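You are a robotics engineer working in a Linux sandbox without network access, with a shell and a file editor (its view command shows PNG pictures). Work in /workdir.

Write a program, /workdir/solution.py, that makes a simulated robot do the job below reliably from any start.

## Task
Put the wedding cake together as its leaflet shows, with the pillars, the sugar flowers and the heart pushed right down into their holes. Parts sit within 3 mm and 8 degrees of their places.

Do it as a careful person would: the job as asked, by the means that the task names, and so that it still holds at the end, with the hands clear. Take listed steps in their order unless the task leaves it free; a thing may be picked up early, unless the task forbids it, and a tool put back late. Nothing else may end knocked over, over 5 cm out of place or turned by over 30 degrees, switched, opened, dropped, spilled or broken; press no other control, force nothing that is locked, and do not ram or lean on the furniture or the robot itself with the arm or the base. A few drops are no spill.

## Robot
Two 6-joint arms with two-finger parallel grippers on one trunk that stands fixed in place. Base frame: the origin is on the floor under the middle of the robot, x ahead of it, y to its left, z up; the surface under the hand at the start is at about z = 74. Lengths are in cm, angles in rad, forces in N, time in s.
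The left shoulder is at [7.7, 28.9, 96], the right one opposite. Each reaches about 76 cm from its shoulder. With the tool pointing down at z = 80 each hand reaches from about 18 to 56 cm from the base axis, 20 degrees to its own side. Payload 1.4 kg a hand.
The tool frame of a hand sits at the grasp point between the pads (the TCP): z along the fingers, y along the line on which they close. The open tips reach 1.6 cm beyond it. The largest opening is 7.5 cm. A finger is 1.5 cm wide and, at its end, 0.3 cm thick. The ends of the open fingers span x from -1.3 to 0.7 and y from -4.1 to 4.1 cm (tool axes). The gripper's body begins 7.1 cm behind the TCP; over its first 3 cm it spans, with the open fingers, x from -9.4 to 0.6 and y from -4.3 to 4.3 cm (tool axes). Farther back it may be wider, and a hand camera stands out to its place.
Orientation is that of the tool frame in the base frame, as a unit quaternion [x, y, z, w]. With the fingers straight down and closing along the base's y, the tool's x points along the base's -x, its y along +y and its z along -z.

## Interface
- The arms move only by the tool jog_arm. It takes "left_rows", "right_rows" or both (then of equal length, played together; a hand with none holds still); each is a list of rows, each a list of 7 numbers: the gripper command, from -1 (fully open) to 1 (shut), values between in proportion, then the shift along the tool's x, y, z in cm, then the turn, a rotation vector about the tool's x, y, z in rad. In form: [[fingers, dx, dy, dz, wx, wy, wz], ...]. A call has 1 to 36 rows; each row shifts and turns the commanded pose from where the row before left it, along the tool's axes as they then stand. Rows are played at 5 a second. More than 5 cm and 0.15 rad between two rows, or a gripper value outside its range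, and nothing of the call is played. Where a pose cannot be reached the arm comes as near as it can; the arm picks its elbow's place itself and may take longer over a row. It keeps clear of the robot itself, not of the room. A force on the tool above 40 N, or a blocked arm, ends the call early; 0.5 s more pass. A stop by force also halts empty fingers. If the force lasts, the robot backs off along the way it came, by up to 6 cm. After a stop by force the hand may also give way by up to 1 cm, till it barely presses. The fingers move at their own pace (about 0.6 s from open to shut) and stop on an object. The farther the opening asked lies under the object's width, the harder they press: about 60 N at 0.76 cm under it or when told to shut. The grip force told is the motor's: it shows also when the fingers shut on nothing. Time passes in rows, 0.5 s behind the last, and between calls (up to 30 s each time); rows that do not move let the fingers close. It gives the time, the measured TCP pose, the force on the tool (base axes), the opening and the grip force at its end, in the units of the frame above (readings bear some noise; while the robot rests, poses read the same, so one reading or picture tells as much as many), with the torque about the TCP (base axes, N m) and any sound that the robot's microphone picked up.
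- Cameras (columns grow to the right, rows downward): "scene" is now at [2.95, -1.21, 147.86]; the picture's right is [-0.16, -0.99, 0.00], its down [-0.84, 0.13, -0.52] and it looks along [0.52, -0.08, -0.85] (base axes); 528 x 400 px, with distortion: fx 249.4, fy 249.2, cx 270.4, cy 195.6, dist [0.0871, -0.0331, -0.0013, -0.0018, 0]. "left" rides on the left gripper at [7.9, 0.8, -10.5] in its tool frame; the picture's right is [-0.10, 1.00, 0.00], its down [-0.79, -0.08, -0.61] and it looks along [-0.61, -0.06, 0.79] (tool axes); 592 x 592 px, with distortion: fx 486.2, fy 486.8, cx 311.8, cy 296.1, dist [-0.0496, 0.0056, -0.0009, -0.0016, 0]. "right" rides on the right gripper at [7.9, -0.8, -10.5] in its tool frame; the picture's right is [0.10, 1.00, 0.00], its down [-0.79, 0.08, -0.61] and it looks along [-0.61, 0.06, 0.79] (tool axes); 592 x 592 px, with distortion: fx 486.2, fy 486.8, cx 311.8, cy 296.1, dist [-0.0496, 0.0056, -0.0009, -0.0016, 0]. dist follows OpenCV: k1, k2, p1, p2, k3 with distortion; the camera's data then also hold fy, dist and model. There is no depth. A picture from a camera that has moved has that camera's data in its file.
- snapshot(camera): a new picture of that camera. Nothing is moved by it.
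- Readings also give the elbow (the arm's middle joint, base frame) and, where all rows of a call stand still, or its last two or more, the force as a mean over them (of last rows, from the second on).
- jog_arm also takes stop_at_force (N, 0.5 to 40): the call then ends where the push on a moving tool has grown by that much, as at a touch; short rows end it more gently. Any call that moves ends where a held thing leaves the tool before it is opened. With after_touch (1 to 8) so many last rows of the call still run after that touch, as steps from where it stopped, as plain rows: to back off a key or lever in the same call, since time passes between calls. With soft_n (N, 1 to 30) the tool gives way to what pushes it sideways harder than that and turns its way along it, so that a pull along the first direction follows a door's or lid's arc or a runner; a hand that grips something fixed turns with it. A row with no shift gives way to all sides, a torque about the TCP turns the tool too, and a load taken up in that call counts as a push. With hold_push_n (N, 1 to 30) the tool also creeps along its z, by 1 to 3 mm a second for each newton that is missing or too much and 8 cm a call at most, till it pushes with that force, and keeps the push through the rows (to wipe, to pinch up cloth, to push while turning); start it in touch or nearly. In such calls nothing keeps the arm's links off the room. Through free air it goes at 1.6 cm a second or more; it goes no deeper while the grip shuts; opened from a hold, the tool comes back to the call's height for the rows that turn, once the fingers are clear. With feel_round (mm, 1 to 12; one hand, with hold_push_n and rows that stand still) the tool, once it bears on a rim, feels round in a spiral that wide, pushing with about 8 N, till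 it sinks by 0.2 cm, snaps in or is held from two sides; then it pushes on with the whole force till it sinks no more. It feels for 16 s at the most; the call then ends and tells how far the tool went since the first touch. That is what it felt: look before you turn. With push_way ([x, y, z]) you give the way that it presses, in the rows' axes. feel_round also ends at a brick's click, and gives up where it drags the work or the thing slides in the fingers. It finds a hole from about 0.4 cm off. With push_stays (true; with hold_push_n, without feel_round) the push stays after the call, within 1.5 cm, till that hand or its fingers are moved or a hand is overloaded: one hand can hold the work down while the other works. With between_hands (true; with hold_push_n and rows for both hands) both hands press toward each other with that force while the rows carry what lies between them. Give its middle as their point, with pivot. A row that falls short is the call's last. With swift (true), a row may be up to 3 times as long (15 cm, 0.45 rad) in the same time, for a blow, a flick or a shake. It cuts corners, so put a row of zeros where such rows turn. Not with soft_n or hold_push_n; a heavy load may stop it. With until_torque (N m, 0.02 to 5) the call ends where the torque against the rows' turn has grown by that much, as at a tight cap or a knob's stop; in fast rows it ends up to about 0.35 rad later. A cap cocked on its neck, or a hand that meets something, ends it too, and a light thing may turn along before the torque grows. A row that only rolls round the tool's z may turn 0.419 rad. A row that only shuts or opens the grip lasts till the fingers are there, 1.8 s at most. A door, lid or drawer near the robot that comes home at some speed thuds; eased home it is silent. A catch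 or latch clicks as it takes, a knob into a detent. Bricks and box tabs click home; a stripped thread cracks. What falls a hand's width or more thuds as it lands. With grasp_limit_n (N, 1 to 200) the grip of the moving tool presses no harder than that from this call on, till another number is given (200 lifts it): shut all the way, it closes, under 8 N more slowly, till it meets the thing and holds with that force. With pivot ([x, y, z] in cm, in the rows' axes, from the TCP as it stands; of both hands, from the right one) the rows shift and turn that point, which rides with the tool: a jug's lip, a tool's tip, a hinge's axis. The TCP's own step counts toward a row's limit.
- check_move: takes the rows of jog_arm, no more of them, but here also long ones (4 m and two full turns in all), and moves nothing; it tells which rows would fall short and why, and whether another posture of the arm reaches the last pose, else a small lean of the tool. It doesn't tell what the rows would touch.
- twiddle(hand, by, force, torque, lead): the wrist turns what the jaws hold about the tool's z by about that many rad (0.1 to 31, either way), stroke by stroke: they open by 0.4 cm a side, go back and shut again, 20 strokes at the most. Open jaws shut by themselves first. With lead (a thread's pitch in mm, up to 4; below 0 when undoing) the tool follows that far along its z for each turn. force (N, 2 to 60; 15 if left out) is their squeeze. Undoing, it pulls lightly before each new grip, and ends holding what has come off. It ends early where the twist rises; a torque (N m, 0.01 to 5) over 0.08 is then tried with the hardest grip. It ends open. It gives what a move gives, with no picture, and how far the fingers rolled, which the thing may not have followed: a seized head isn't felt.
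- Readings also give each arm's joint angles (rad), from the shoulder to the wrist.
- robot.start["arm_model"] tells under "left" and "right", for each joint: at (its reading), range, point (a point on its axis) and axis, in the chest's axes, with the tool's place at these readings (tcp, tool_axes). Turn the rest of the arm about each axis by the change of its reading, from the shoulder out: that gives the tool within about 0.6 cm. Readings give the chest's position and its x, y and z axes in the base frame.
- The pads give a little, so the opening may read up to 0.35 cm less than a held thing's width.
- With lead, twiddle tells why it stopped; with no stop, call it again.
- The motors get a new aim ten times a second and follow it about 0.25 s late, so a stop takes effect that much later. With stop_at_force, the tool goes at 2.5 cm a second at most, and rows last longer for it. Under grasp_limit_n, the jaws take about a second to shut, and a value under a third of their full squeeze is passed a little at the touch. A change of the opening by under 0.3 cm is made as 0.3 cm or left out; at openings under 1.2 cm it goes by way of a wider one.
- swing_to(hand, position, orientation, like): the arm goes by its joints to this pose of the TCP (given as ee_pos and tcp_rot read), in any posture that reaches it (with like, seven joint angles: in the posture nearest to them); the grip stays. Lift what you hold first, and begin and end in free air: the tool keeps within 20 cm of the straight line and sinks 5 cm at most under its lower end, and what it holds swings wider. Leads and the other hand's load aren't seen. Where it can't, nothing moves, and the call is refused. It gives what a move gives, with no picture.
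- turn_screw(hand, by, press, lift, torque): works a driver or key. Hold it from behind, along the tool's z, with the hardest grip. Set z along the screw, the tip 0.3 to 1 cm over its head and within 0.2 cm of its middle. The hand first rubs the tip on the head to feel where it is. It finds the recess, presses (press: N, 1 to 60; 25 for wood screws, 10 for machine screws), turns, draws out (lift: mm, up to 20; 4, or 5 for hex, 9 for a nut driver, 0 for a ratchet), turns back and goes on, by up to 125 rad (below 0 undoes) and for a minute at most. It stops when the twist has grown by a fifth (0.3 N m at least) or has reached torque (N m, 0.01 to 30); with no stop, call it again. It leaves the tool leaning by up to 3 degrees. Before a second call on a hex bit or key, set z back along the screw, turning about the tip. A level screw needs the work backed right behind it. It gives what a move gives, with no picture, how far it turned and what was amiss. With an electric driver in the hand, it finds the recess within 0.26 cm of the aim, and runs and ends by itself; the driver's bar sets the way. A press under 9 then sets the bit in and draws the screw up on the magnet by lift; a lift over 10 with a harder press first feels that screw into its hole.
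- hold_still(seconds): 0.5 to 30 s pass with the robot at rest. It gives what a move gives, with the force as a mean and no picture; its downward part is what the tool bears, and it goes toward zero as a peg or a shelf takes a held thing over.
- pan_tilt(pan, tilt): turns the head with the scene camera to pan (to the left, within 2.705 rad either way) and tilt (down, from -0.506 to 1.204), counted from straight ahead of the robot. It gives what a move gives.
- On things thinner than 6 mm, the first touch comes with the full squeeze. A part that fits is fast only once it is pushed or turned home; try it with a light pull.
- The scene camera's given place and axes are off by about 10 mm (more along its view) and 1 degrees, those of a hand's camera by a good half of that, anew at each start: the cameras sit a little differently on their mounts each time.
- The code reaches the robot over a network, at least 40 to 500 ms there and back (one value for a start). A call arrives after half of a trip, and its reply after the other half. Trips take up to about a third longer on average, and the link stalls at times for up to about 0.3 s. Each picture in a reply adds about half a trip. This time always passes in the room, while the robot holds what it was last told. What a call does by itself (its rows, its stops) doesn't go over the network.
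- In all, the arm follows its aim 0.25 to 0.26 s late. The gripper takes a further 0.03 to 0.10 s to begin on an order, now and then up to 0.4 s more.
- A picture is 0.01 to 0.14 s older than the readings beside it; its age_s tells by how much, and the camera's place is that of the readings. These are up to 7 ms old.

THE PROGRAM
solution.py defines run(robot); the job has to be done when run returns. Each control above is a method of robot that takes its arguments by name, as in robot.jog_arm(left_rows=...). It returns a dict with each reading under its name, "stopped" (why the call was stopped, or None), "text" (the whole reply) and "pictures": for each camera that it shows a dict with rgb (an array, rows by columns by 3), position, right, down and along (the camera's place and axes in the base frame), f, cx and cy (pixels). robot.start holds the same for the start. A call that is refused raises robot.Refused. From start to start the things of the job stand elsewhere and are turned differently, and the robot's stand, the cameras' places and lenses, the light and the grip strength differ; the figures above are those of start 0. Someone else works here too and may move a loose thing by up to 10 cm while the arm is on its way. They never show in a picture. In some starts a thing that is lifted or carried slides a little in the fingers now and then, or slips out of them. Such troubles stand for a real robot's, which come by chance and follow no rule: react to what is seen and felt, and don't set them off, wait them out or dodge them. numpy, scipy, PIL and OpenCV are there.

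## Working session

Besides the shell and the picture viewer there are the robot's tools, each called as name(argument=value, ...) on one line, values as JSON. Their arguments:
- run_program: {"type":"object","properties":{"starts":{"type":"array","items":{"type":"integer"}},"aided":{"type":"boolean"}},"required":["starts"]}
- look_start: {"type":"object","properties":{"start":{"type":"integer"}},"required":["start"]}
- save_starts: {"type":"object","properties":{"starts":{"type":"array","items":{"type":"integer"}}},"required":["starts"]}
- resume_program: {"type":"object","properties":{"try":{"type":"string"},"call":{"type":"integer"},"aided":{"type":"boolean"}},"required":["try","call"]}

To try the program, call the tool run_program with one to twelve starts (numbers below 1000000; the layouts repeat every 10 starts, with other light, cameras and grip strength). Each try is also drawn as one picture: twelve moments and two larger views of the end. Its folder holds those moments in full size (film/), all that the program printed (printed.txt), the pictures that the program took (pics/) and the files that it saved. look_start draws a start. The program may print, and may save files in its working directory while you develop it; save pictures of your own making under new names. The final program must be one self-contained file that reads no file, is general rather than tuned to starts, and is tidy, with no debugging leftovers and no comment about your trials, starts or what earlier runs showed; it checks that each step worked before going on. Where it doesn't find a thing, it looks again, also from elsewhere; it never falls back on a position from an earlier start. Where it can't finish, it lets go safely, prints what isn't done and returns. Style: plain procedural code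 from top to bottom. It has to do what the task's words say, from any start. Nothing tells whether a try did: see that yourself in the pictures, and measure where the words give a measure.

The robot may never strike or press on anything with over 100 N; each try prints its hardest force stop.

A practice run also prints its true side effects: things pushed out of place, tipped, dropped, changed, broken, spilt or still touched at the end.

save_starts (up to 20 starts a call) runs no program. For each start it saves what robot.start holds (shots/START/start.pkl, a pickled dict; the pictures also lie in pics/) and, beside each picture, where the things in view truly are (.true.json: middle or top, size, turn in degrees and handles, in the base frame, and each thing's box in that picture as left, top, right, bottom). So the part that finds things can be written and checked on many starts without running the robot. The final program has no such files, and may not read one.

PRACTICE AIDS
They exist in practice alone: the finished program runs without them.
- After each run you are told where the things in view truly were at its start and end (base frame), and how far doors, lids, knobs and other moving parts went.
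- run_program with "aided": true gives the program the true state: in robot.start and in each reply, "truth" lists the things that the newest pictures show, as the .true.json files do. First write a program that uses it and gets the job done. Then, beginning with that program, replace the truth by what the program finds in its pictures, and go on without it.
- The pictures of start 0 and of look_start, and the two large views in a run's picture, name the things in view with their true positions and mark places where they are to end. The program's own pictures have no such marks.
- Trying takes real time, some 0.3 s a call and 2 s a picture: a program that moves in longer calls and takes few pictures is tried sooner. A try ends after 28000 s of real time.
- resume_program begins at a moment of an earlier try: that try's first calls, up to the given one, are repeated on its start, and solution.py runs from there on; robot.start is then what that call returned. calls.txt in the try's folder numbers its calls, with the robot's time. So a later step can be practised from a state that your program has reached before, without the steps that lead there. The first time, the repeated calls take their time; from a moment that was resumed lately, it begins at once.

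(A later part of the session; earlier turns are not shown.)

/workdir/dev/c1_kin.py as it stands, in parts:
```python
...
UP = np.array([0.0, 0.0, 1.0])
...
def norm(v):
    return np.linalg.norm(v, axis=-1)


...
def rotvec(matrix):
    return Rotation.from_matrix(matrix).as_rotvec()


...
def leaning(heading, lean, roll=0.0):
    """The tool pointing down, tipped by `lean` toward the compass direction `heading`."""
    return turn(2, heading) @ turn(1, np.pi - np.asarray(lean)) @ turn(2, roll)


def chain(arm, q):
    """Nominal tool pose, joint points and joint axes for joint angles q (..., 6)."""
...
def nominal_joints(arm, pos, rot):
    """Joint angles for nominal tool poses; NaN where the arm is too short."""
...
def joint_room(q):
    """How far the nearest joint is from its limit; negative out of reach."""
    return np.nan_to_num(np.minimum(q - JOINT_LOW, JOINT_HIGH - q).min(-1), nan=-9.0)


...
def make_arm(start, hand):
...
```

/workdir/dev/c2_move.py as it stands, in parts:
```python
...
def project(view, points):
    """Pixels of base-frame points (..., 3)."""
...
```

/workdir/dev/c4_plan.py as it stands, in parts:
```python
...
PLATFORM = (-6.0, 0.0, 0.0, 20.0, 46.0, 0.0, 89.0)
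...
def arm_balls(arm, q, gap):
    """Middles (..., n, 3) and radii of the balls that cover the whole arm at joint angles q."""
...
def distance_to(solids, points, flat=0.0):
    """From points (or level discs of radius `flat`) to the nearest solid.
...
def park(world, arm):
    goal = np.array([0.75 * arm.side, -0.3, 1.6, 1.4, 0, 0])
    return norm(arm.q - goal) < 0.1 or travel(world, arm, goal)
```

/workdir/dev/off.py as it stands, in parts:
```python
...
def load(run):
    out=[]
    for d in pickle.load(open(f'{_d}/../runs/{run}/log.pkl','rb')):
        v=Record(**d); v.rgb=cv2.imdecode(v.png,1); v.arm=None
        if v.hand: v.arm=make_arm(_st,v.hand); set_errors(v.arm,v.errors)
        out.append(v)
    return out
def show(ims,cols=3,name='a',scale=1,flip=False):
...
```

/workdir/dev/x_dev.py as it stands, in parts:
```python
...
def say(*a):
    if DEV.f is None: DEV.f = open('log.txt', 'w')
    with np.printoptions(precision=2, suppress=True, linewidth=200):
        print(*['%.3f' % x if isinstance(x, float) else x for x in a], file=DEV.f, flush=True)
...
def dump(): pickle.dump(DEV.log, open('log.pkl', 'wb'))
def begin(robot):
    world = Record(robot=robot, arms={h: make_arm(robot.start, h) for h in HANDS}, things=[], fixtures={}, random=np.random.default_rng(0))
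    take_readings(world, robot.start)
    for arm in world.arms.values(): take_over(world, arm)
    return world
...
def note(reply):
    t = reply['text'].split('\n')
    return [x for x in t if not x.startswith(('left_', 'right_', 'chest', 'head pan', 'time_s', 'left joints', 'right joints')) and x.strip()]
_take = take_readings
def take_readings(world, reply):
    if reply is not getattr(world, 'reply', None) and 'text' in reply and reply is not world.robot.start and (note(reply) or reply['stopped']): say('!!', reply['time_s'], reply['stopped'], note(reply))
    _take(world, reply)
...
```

```bash
cd /workdir; cat runs/028_start3/log.txt | cut -c1-200 | sed 's/ F .*//' | grep -v arrive; dev/o <<'E'
V=load('028_start3'); ims=[]
for a,b in list(zip(V[::2],V[1::2])):
    if a.tag=='high': T=a.target
    if a.tag in('down','pushed'): continue
    for v,s in ((a,170),(b,100)):
        u=project(v,T+UP*1.5).astype(int).clip(s,592-s); ims.append(cv2.resize(v.rgb[u[1]-s:u[1]+s,u[0]-s:u[0]+s][::-1,::-1],(260,260),interpolation=cv2.INTER_CUBIC))
show(ims,6)
E
```

```text
pick top tier score 2.075 heading 5.411
  nudged [-0.06  0.04  0.02]
  lifted [-0.38 -0.08  4.73] 4.720
lifted t 245.800 tcp [31.23 24.36 82.96] obj [31.6 24.3 81.6] tilt 1 yaw -148.000 in tool [0.65 0.26 1.23] gap 4.720 gf 4.300
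seat 2.187 -0.800
watch 0.698 0.750 31 [ 0.67  0.6  -0.44] 1.316
True
PECK top cake tier aim [-0.01  0.  ] 0.010 tip [ 0.1 -0.1 -0.1] tilt 2 gap 4.720 3.600 out
PECK top cake tier aim [-0.38  0.25] 0.450 tip [-0.1  0.3 -0.1] tilt 0 gap 4.720 4.000 out
PECK top cake tier aim [0.03 0.08] 0.090 tip [ 0.   0.1 -0.1] tilt 2 gap 4.720 3.400 out
PECK top cake tier aim [-0.09  0.19] 0.210 tip [ 0.3 -0.1 -0.1] tilt 1 gap 4.720 4.200 out
PECK top cake tier aim [-0.08 -0.15] 0.170 tip [ 0.1 -0.1 -0.1] tilt 2 gap 4.720 3.700 out
PECK top cake tier aim [ 0.23 -0.04] 0.230 tip [ 0.1  0.  -0.1] tilt 1 gap 4.720 3.400 out
PECK top cake tier aim [0.01 0.07] 0.070 tip [ 0.1  0.  -0.1] tilt 1 gap 4.720 3.600 out
pushed t 386.500 tcp [46.28 -5.66 98.52] obj [46.1 -5.6 98.2] tilt 17 yaw -143.000 in tool [ 0.35 -0.09  0.12] gap 5.200 gf 8.800
open t 388.100 tcp [46.27 -5.6  98.5 ] obj [45.5 -5.1 95.9] tilt 0 yaw -125.000 in tool [ 2.41 -0.2   1.31] gap 5.970 gf 0.100
left t 389.900 tcp [ 44.55  -3.82 101.1 ] obj [45.5 -5.1 95.9] tilt 0 yaw -125.000 in tool [ 2.36 -0.13  4.9 ] gap 5.970 gf 0.100
pick rosebud score -9.000 heading 0.000
!! 399.500 stopped in row 6 (right hand): the force on the tool passed its limit at 52 N (the readings are from after the stop); the commanded pose is now the measured one ['stops so far: 1, the harde
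!! 400.500 None ['stops so far: 1, the hardest at 52 N']
!! 401.700 None ['stops so far: 1, the hardest at 52 N']
!! 402.900 None ['stops so far: 1, the hardest at 52 N']
!! 404.100 None ['stops so far: 1, the hardest at 52 N']
!! 405.300 None ['stops so far: 1, the hardest at 52 N']
!! 406.500 None ['stops so far: 1, the hardest at 52 N']
!! 407.700 None ['stops so far: 1, the hardest at 52 N']
  nudged [-0.28 -0.18 -0.29]
!! 409.000 None ['stops so far: 1, the hardest at 52 N']
!! 411.200 None ['stops so far: 1, the hardest at 52 N']
  lifted [-0.1  -0.02  4.91] 0.000
lifted t 411.200 tcp [ 37.74 -28.02  83.5 ] obj [ 41.6 -50.2  76. ] tilt 0 yaw -54.000 in tool [  1.95 -22.19   8.2 ] gap 0.000 gf 10.500
seat -9.000 -0.400
!! 414.100 None ['stops so far: 1, the hardest at 52 N']
watch -1.745 1.050 25 [-0.2  -0.97 -0.15] 1.001
!! 419.600 None ['stops so far: 1, the hardest at 52 N']
True
!! 422.100 None ['stops so far: 1, the hardest at 52 N']
!! 423.500 None ['stops so far: 1, the hardest at 52 N']
!! 424.900 None ['stops so far: 1, the hardest at 52 N']
!! 426.400 None ['stops so far: 1, the hardest at 52 N']
!! 427.900 None ['stops so far: 1, the hardest at 52 N']
!! 429.200 None ['stops so far: 1, the hardest at 52 N']
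!! 430.600 None ['stops so far: 1, the hardest at 52 N']
!! 432.100 None ['stops so far: 1, the hardest at 52 N']
!! 433.400 None ['stops so far: 1, the hardest at 52 N']
!! 434.800 None ['stops so far: 1, the hardest at 52 N']
!! 436.100 None ['stops so far: 1, the hardest at 52 N']
!! 437.200 None ['stops so far: 1, the hardest at 52 N']
!! 438.500 None ['stops so far: 1, the hardest at 52 N']
!! 442.200 None ['stops so far: 1, the hardest at 52 N']
PECK sugar rosebud aim [ 15.9  -30.23] 34.150 tip [ -6.15 -41.3  -19.45] tilt 0 gap 0.000 10.200 IN
!! 450.000 None ['stops so far: 1, the hardest at 52 N']
!! 451.800 None ['stops so far: 1, the hardest at 52 N']
!! 453.200 None ['stops so far: 1, the hardest at 52 N']
!! 454.400 None ['stops so far: 1, the hardest at 52 N']
!! 455.600 None ['stops so far: 1, the hardest at 52 N']
!! 456.800 None ['stops so far: 1, the hardest at 52 N']
!! 457.900 None ['stops so far: 1, the hardest at 52 N']
!! 459.200 None ['stops so far: 1, the hardest at 52 N']
!! 460.400 None ['stops so far: 1, the hardest at 52 N']
!! 461.600 None ['stops so far: 1, the hardest at 52 N']
!! 462.800 None ['stops so far: 1, the hardest at 52 N']
!! 464.000 None ['stops so far: 1, the hardest at 52 N']
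!! 465.200 None ['stops so far: 1, the hardest at 52 N']
!! 466.400 None ['stops so far: 1, the hardest at 52 N']
!! 467.600 None ['stops so far: 1, the hardest at 52 N']
!! 469.000 None ['stops so far: 1, the hardest at 52 N']
!! 470.200 None ['stops so far: 1, the hardest at 52 N']
!! 471.000 None ["right hand out of reach, approached as far as the arm can: row 1 (row 1: the arm would meet the robot's body; short by 0.3 cm and 0.0 rad)", 'stops so far: 1, the hardest at 52 N']
!! 471.800 None ['stops so far: 1, the hardest at 52 N']
PECK sugar rosebud aim [ 12.72 -22.31] 25.680 tip [-19.05   4.9  -19.35] tilt 2 gap 0.000 10.400 IN
!! 472.600 None ["right hand out of reach, approached as far as the arm can: row 1 (row 1: the arm would meet the robot's body; short by 2.5 cm and 0.07 rad)", 'stops so far: 1, the hardest at 52 N']
!! 473.400 None ['stops so far: 1, the hardest at 52 N']
!! 474.200 None ["right hand out of reach, approached as far as the arm can: row 1 (row 1: the arm would meet the robot's body; short by 3.1 cm and 0.087 rad)", 'stops so far: 1, the hardest at 52 N']
!! 475.000 None ['stops so far: 1, the hardest at 52 N']
!! 475.800 None ["right hand out of reach, approached as far as the arm can: row 1 (row 1: the arm would meet the robot's body; short by 3.1 cm and 0.087 rad)", 'stops so far: 1, the hardest at 52 N']
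!! 476.600 None ['stops so far: 1, the hardest at 52 N']
!! 477.400 None ["right hand out of reach, approached as far as the arm can: row 1 (row 1: the arm would meet the robot's body; short by 3.0 cm and 0.105 rad)", 'stops so far: 1, the hardest at 52 N']
!! 478.300 None ['stops so far: 1, the hardest at 52 N']
!! 479.100 None ["right hand out of reach, approached as far as the arm can: row 1 (row 1: the arm would meet the robot's body; short by 3.0 cm and 0.087 rad)", 'stops so far: 1, the hardest at 52 N']
!! 479.900 None ['stops so far: 1, the hardest at 52 N']
!! 480.700 None ["right hand out of reach, approached as far as the arm can: row 1 (row 1: the arm would meet the robot's body; short by 3.1 cm and 0.105 rad)", 'stops so far: 1, the hardest at 52 N']
!! 481.500 None ['stops so far: 1, the hardest at 52 N']
!! 482.300 None ["right hand out of reach, approached as far as the arm can: row 1 (row 1: the arm would meet the robot's body; short by 3.2 cm and 0.105 rad)", 'stops so far: 1, the hardest at 52 N']
!! 483.100 None ['stops so far: 1, the hardest at 52 N']
!! 483.900 None ["right hand out of reach, approached as far as the arm can: row 1 (row 1: the arm would meet the robot's body; short by 3.1 cm and 0.105 rad)", 'stops so far: 1, the hardest at 52 N']
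!! 484.700 None ['stops so far: 1, the hardest at 52 N']
!! 485.500 None ["right hand out of reach, approached as far as the arm can: row 1 (row 1: the arm would meet the robot's body; short by 3.2 cm and 0.105 rad)", 'stops so far: 1, the hardest at 52 N']
!! 486.300 None ['stops so far: 1, the hardest at 52 N']
!! 487.100 None ["right hand out of reach, approached as far as the arm can: row 1 (row 1: the arm would meet the robot's body; short by 3.2 cm and 0.105 rad)", 'stops so far: 1, the hardest at 52 N']
!! 487.900 None ['stops so far: 1, the hardest at 52 N']
!! 488.900 None ["right hand out of reach, approached as far as the arm can: row 1 (row 1: the arm would meet the robot's body; short by 3.1 cm and 0.105 rad)", 'stops so far: 1, the hardest at 52 N']
!! 489.800 None ['stops so far: 1, the hardest at 52 N']
!! 490.600 None ["right hand out of reach, approached as far as the arm can: row 1 (row 1: the arm would meet the robot's body; short by 3.0 cm and 0.105 rad)", 'stops so far: 1, the hardest at 52 N']
!! 491.400 None ['stops so far: 1, the hardest at 52 N']
!! 492.200 None ["right hand out of reach, approached as far as the arm can: row 1 (row 1: the arm would meet the robot's body; short by 3.4 cm and 0.105 rad)", 'stops so far: 1, the hardest at 52 N']
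!! 493.000 None ['stops so far: 1, the hardest at 52 N']
!! 493.800 None ["right hand out of reach, approached as far as the arm can: row 1 (row 1: the arm would meet the robot's body; short by 3.0 cm and 0.105 rad)", 'stops so far: 1, the hardest at 52 N']
!! 494.600 None ['stops so far: 1, the hardest at 52 N']
!! 495.400 None ["right hand out of reach, approached as far as the arm can: row 1 (row 1: the arm would meet the robot's body; short by 3.2 cm and 0.105 rad)", 'stops so far: 1, the hardest at 52 N']
!! 496.200 None ['stops so far: 1, the hardest at 52 N']
!! 497.000 None ["right hand out of reach, approached as far as the arm can: row 1 (row 1: the arm would meet the robot's body; short by 3.2 cm and 0.105 rad)", 'stops so far: 1, the hardest at 52 N']
!! 497.800 None ['stops so far: 1, the hardest at 52 N']
!! 498.600 None ["right hand out of reach, approached as far as the arm can: row 1 (row 1: the arm would meet the robot's body; short by 2.6 cm and 0.07 rad)", 'stops so far: 1, the hardest at 52 N']
!! 499.400 None ['stops so far: 1, the hardest at 52 N']
PECK sugar rosebud aim [-11.35  13.71] 17.800 tip [-19.05   4.9  -19.35] tilt 2 gap 0.000 10.800 IN
!! 500.200 None ["right hand out of reach, approached as far as the arm can: row 1 (row 1: the arm would meet the robot's body; short by 2.5 cm and 0.07 rad)", 'stops so far: 1, the hardest at 52 N']
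!! 501.100 None ['stops so far: 1, the hardest at 52 N']
!! 501.900 None ["right hand out of reach, approached as far as the arm can: row 1 (row 1: the arm would meet the robot's body; short by 3.0 cm and 0.105 rad)", 'stops so far: 1, the hardest at 52 N']
!! 502.700 None ['stops so far: 1, the hardest at 52 N']
!! 503.500 None ["right hand out of reach, approached as far as the arm can: row 1 (row 1: the arm would meet the robot's body; short by 3.1 cm and 0.105 rad)", 'stops so far: 1, the hardest at 52 N']
!! 504.300 None ['stops so far: 1, the hardest at 52 N']
!! 505.100 None ["right hand out of reach, approached as far as the arm can: row 1 (row 1: the arm would meet the robot's body; short by 2.9 cm and 0.105 rad)", 'stops so far: 1, the hardest at 52 N']
!! 505.900 None ['stops so far: 1, the hardest at 52 N']
!! 506.700 None ["right hand out of reach, approached as far as the arm can: row 1 (row 1: the arm would meet the robot's body; short by 3.1 cm and 0.105 rad)", 'stops so far: 1, the hardest at 52 N']
!! 507.500 None ['stops so far: 1, the hardest at 52 N']
!! 508.300 None ["right hand out of reach, approached as far as the arm can: row 1 (row 1: the arm would meet the robot's body; short by 3.0 cm and 0.105 rad)", 'stops so far: 1, the hardest at 52 N']
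!! 509.100 None ['stops so far: 1, the hardest at 52 N']
!! 509.900 None ["right hand out of reach, approached as far as the arm can: row 1 (row 1: the arm would meet the robot's body; short by 3.0 cm and 0.105 rad)", 'stops so far: 1, the hardest at 52 N']
!! 510.700 None ['stops so far: 1, the hardest at 52 N']
!! 511.500 None ["right hand out of reach, approached as far as the arm can: row 1 (row 1: the arm would meet the robot's body; short by 3.0 cm and 0.105 rad)", 'stops so far: 1, the hardest at 52 N']
!! 512.400 None ['stops so far: 1, the hardest at 52 N']
!! 513.100 None ["right hand out of reach, approached as far as the arm can: row 1 (row 1: the arm would meet the robot's body; short by 2.9 cm and 0.105 rad)", 'stops so far: 1, the hardest at 52 N']
!! 514.000 None ['stops so far: 1, the hardest at 52 N']
!! 514.800 None ["right hand out of reach, approached as far as the arm can: row 1 (row 1: the arm would meet the robot's body; short by 3.2 cm and 0.105 rad)", 'stops so far: 1, the hardest at 52 N']
!! 515.600 None ['stops so far: 1, the hardest at 52 N']
!! 516.400 None ["right hand out of reach, approached as far as the arm can: row 1 (row 1: the arm would meet the robot's body; short by 2.9 cm and 0.105 rad)", 'stops so far: 1, the hardest at 52 N']
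!! 517.200 None ['stops so far: 1, the hardest at 52 N']
!! 518.000 None ["right hand out of reach, approached as far as the arm can: row 1 (row 1: the arm would meet the robot's body; short by 3.0 cm and 0.105 rad)", 'stops so far: 1, the hardest at 52 N']
!! 518.800 None ['stops so far: 1, the hardest at 52 N']
!! 519.600 None ["right hand out of reach, approached as far as the arm can: row 1 (row 1: the arm would meet the robot's body; short by 3.1 cm and 0.105 rad)", 'stops so far: 1, the hardest at 52 N']
!! 520.500 None ['stops so far: 1, the hardest at 52 N']
!! 521.300 None ["right hand out of reach, approached as far as the arm can: row 1 (row 1: the arm would meet the robot's body; short by 3.1 cm and 0.105 rad)", 'stops so far: 1, the hardest at 52 N']
!! 522.100 None ['stops so far: 1, the hardest at 52 N']
!! 522.900 None ["right hand out of reach, approached as far as the arm can: row 1 (row 1: the arm would meet the robot's body; short by 3.1 cm and 0.105 rad)", 'stops so far: 1, the hardest at 52 N']
!! 523.700 None ['stops so far: 1, the hardest at 52 N']
!! 524.500 None ["right hand out of reach, approached as far as the arm can: row 1 (row 1: the arm would meet the robot's body; short by 3.1 cm and 0.105 rad)", 'stops so far: 1, the hardest at 52 N']
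!! 525.300 None ['stops so far: 1, the hardest at 52 N']
!! 526.100 None ["right hand out of reach, approached as far as the arm can: row 1 (row 1: the arm would meet the robot's body; short by 2.8 cm and 0.07 rad)", 'stops so far: 1, the hardest at 52 N']
!! 526.900 None ['stops so far: 1, the hardest at 52 N']
PECK sugar rosebud aim [-11.11  13.75] 17.680 tip [-19.05   4.9  -19.35] tilt 2 gap 0.000 10.400 IN
!! 533.300 None ['stops so far: 1, the hardest at 52 N']
pushed t 533.300 tcp [ 19.16 -39.48  75.11] obj [ 41.6 -50.2  76. ] tilt 0 yaw -54.000 in tool [-20.04  -8.73  11.89] gap 0.000 gf 10.100
!! 534.900 None ['stops so far: 1, the hardest at 52 N']
open t 534.900 tcp [ 19.14 -39.46  75.12] obj [ 41.6 -50.2  76. ] tilt 0 yaw -54.000 in tool [-20.09  -8.66  11.92] gap 3.300 gf 0.100
!! 536.800 None ['stops so far: 1, the hardest at 52 N']
left t 536.800 tcp [ 16.6  -41.52  74.51] obj [28.7 -4.  76.1] tilt 2 yaw -23.000 in tool [20.55 11.25 31.74] gap 3.300 gf 0.000
!! 542.500 None ['stops so far: 1, the hardest at 52 N']
pick heart score 2.189 heading 0.000
```

View /workdir/v/a.png

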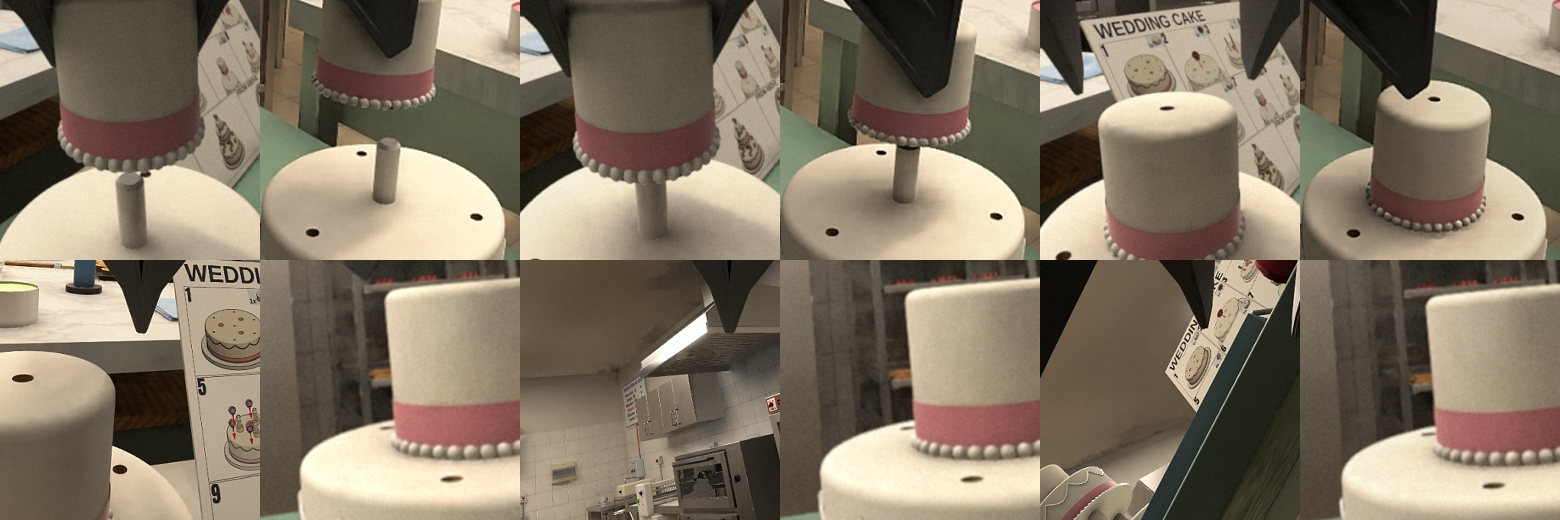

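```bash
cd /workdir; python3 - <<'E'
s=open('dev/x_dev.py').read()
s=s.replace("'time_s', 'left joints'","'time_s', 'stops so far', 'left joints'")
s=s.replace("say('!!', reply['time_s'], reply['stopped'], note(reply))","say('!!', reply['time_s'], str(reply['stopped'])[:90], str(note(reply))[:170])")
open('dev/x_dev.py','w').write(s)
E
cat > dev/e22.py <<'E'
def run(robot):
    w = begin(robot); rng = np.random.default_rng(1); out = []
    L, R = w.arms['left'], w.arms['right']; park(w, R)
    while len(out) < 260:
        rot = leaning(rng.uniform(-2, 2), rng.uniform(-.6, 1.1)); p = rng.uniform([15, 0, 75], [36, 55, 102]); q = nominal_joints(L, p, rot)
        if not joint_room(q) > .04: continue
        m, r = arm_balls(L, q, 7.5); hand = slice(0, -4)
        if (distance_to([PLATFORM], m[hand]) - r[hand]).min() < -1 or min((distance_to([PLATFORM, (*L.base[:2], 0, 0, 0, 6, 103)], m[hand] + [0, 0, 0]) - r[hand])[(m[hand, 2] > 80)].min(), 99) > 6: continue
        p0, r0 = chain(L, L.aim)[:2]
        reply = robot.check_move(left_rows=[[-1, *map(float, r0.T @ (p - p0)), *map(float, rotvec(r0.T @ rot))]])
        out.append((q, reply['text']))
    pickle.dump(out, open('body.pkl', 'wb'))
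E
./mk dev/e22.py
```

```text
(no output)
```

run_program(starts=[3])

```text
start 3: the program ran to its end; ended at 29 s after 263 calls; force stops 0; side effects: none; picture: runs/029_start3/film.png
truly, at the start (base frame, cm): bottom cake tier middle [45.5, -5.0, 78.1], turned -90.0 degrees; middle cake tier middle [50.0, 17.9, 78.7], turned -71.0 degrees; top cake tier middle [31.9, 24.1, 76.6], turned -147.0 degrees; cake pillar middle [37.3, 36.9, 80.7], turned -97.0 degrees; pillar collar middle [62.3, 21.3, 74.8], turned -114.0 degrees; cake pillar middle [43.2, 36.2, 80.7], turned -97.0 degrees; pillar collar middle [32.2, 10.3, 74.8], turned 9.0 degrees; cake pillar middle [49.2, 35.6, 80.7], turned -97.0 degrees; pillar collar middle [29.9, 35.9, 74.8], turned 8.0 degrees; sugar rose middle [49.6, -43.0, 76.2], turned 149.0 degrees; sugar rose middle [50.2, -24.1, 76.2], turned -104.0 degrees; sugar rose middle [28.6, -50.0, 75.0], turned -96.0 degrees; sugar rose middle [27.5, 4.6, 76.2], turned -7.0 degrees; sugar rose middle [32.9, -42.2, 76.1], turned 58.0 degrees; sugar rose middle [43.8, -28.0, 77.0], turned -90.0 degrees; sugar rosebud middle [28.7, -4.0, 76.1], turned -23.0 degrees
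truly, at the end (base frame, cm): bottom cake tier middle [45.5, -5.0, 78.1], turned -90.0 degrees; middle cake tier middle [50.0, 17.9, 78.7], turned -71.0 degrees; top cake tier middle [31.9, 24.1, 76.6], turned -147.0 degrees; cake pillar middle [37.3, 36.9, 80.7], turned -97.0 degrees; pillar collar middle [62.3, 21.3, 74.8], turned -114.0 degrees; cake pillar middle [43.2, 36.2, 80.7], turned -97.0 degrees; pillar collar middle [32.2, 10.3, 74.8], turned 9.0 degrees; cake pillar middle [49.2, 35.6, 80.7], turned -97.0 degrees; pillar collar middle [29.9, 35.9, 74.8], turned 8.0 degrees; sugar rose middle [49.6, -43.0, 76.2], turned 149.0 degrees; sugar rose middle [50.2, -24.1, 76.2], turned -104.0 degrees; sugar rose middle [28.6, -50.0, 75.0], turned -96.0 degrees; sugar rose middle [27.5, 4.6, 76.2], turned -7.0 degrees; sugar rose middle [32.9, -42.2, 76.1], turned 58.0 degrees; sugar rose middle [43.8, -28.0, 77.0], turned -90.0 degrees; sugar rosebud middle [28.7, -4.0, 76.1], turned -23.0 degrees
```

```bash
cd /workdir; dev/o <<'E'
import collections,re
D=pickle.load(open('runs/029_start3/body.pkl','rb'))
print(collections.Counter(re.sub(r'[-\d.]+','#',t)[:170] for q,t in D).most_common(6))
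L=make_arm(_st,'left'); rows=[]
for q,t in D:
    m,r=arm_balls(L,q,7.5); m,r=m[:-4],r[:-4]
    a=(distance_to([PLATFORM],m+[0,0,0])-r)[m[:,2]>79].min()
    b=(np.hypot(norm(m[:,:2]-L.base[:2]),np.maximum(m[:,2]-L.base[2],0))-r).min()
    rows.append((a,b,'body' in t or 'itself' in t,q[2]))
rows=np.array(rows); print(L.base)
print(rows[rows[:,2]>0][np.argsort(-rows[rows[:,2]>0][:,0])][:14,[0,1,3]].T)
ok=rows[rows[:,2]==0]; print(np.sort(ok[:,0])[:10],np.sort(ok[:,1])[:10],len(ok))
E
```

```text
[('every row is in reach', 198), ("left hand would fall short: row # (row #: the arm would meet the robot's body; short by # cm and # rad; no clear posture reaches the last pose from here; it does with the", 33), ("left hand would fall short: row # (row #: the arm would meet the robot's body; short by # cm and # rad; no clear posture reaches the last pose from here)", 18), ("left hand would fall short: row # (row #: the arm would meet the robot's body; short by # cm and # rad; another posture of the arm reaches the last pose)", 11)]
[ 5.99 30.   95.99]
[[ 9.53  9.08  7.42  5.81  5.12  3.98  3.69  3.51  2.54  2.36  2.21  2.21  2.2   2.14]
 [ 4.08  5.85  0.58  3.39  5.97  5.46  5.05  4.5   2.    8.54  2.34  3.5  10.29  5.94]
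 [ 2.22  2.22  2.3   2.34  2.27  2.36  2.37  2.46  2.44  2.69  2.36  2.38  2.2   2.26]]
[-0.63 -0.55 -0.55 -0.17 -0.04  0.11  0.23  0.29  0.37  0.4 ] [5.26 5.68 6.32 6.36 6.66 6.91 7.23 7.4  7.46 7.64] 198
```

```bash
cd /workdir; ls; ls dev dev/old 2>/dev/null; wc -l dev/c*.py dev/x_dev.py; cat mk; cat dev/o; cat dev/z_end.py
```

```text
__pycache__
dev
mk
mont.py
pics
runs
shots
solution.py
start0
v
dev:
c15_parts.py
c1_kin.py
c2_move.py
c3_cal.py
c4_plan.py
c5_grasp.py
c7_aim.py
e11.py
e12.py
e13.py
e14.py
e15.py
e16.py
e17.py
e18.py
e19.py
e20.py
e21.py
e22.py
o
off.py
old
x_dev.py
z_end.py

dev/old:
c2_old.py
cal1.py
cal2.py
cal3.py
cal4.py
cal5.py
calV.pkl
e1.py
e10.py
e2.py
e3.py
e4.py
e5.py
e6.py
e7.py
e8.py
e9.py
kin.py
t.py
x_dev_old.py
   33 dev/c15_parts.py
  155 dev/c1_kin.py
  177 dev/c2_move.py
  126 dev/c3_cal.py
  135 dev/c4_plan.py
   51 dev/c5_grasp.py
   75 dev/c7_aim.py
   93 dev/x_dev.py
  845 total
#!/bin/bash
cd /workdir; cat dev/c1_kin.py dev/c15_parts.py $(ls dev/c[2-9]*_*.py | sort) dev/x_dev.py "$@" dev/z_end.py > /workdir/solution.py; python3 -m py_compile solution.py; rm -f v/a.png
#!/bin/bash
cd /workdir; python3 -c "exec(open('/workdir/dev/off.py').read().replace('os.path.dirname(os.path.abspath(__file__))','\"/workdir/dev\"'));import sys;exec(sys.stdin.read())"
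_run = run
def run(robot):
    try: _run(robot)
    finally: dump()
```

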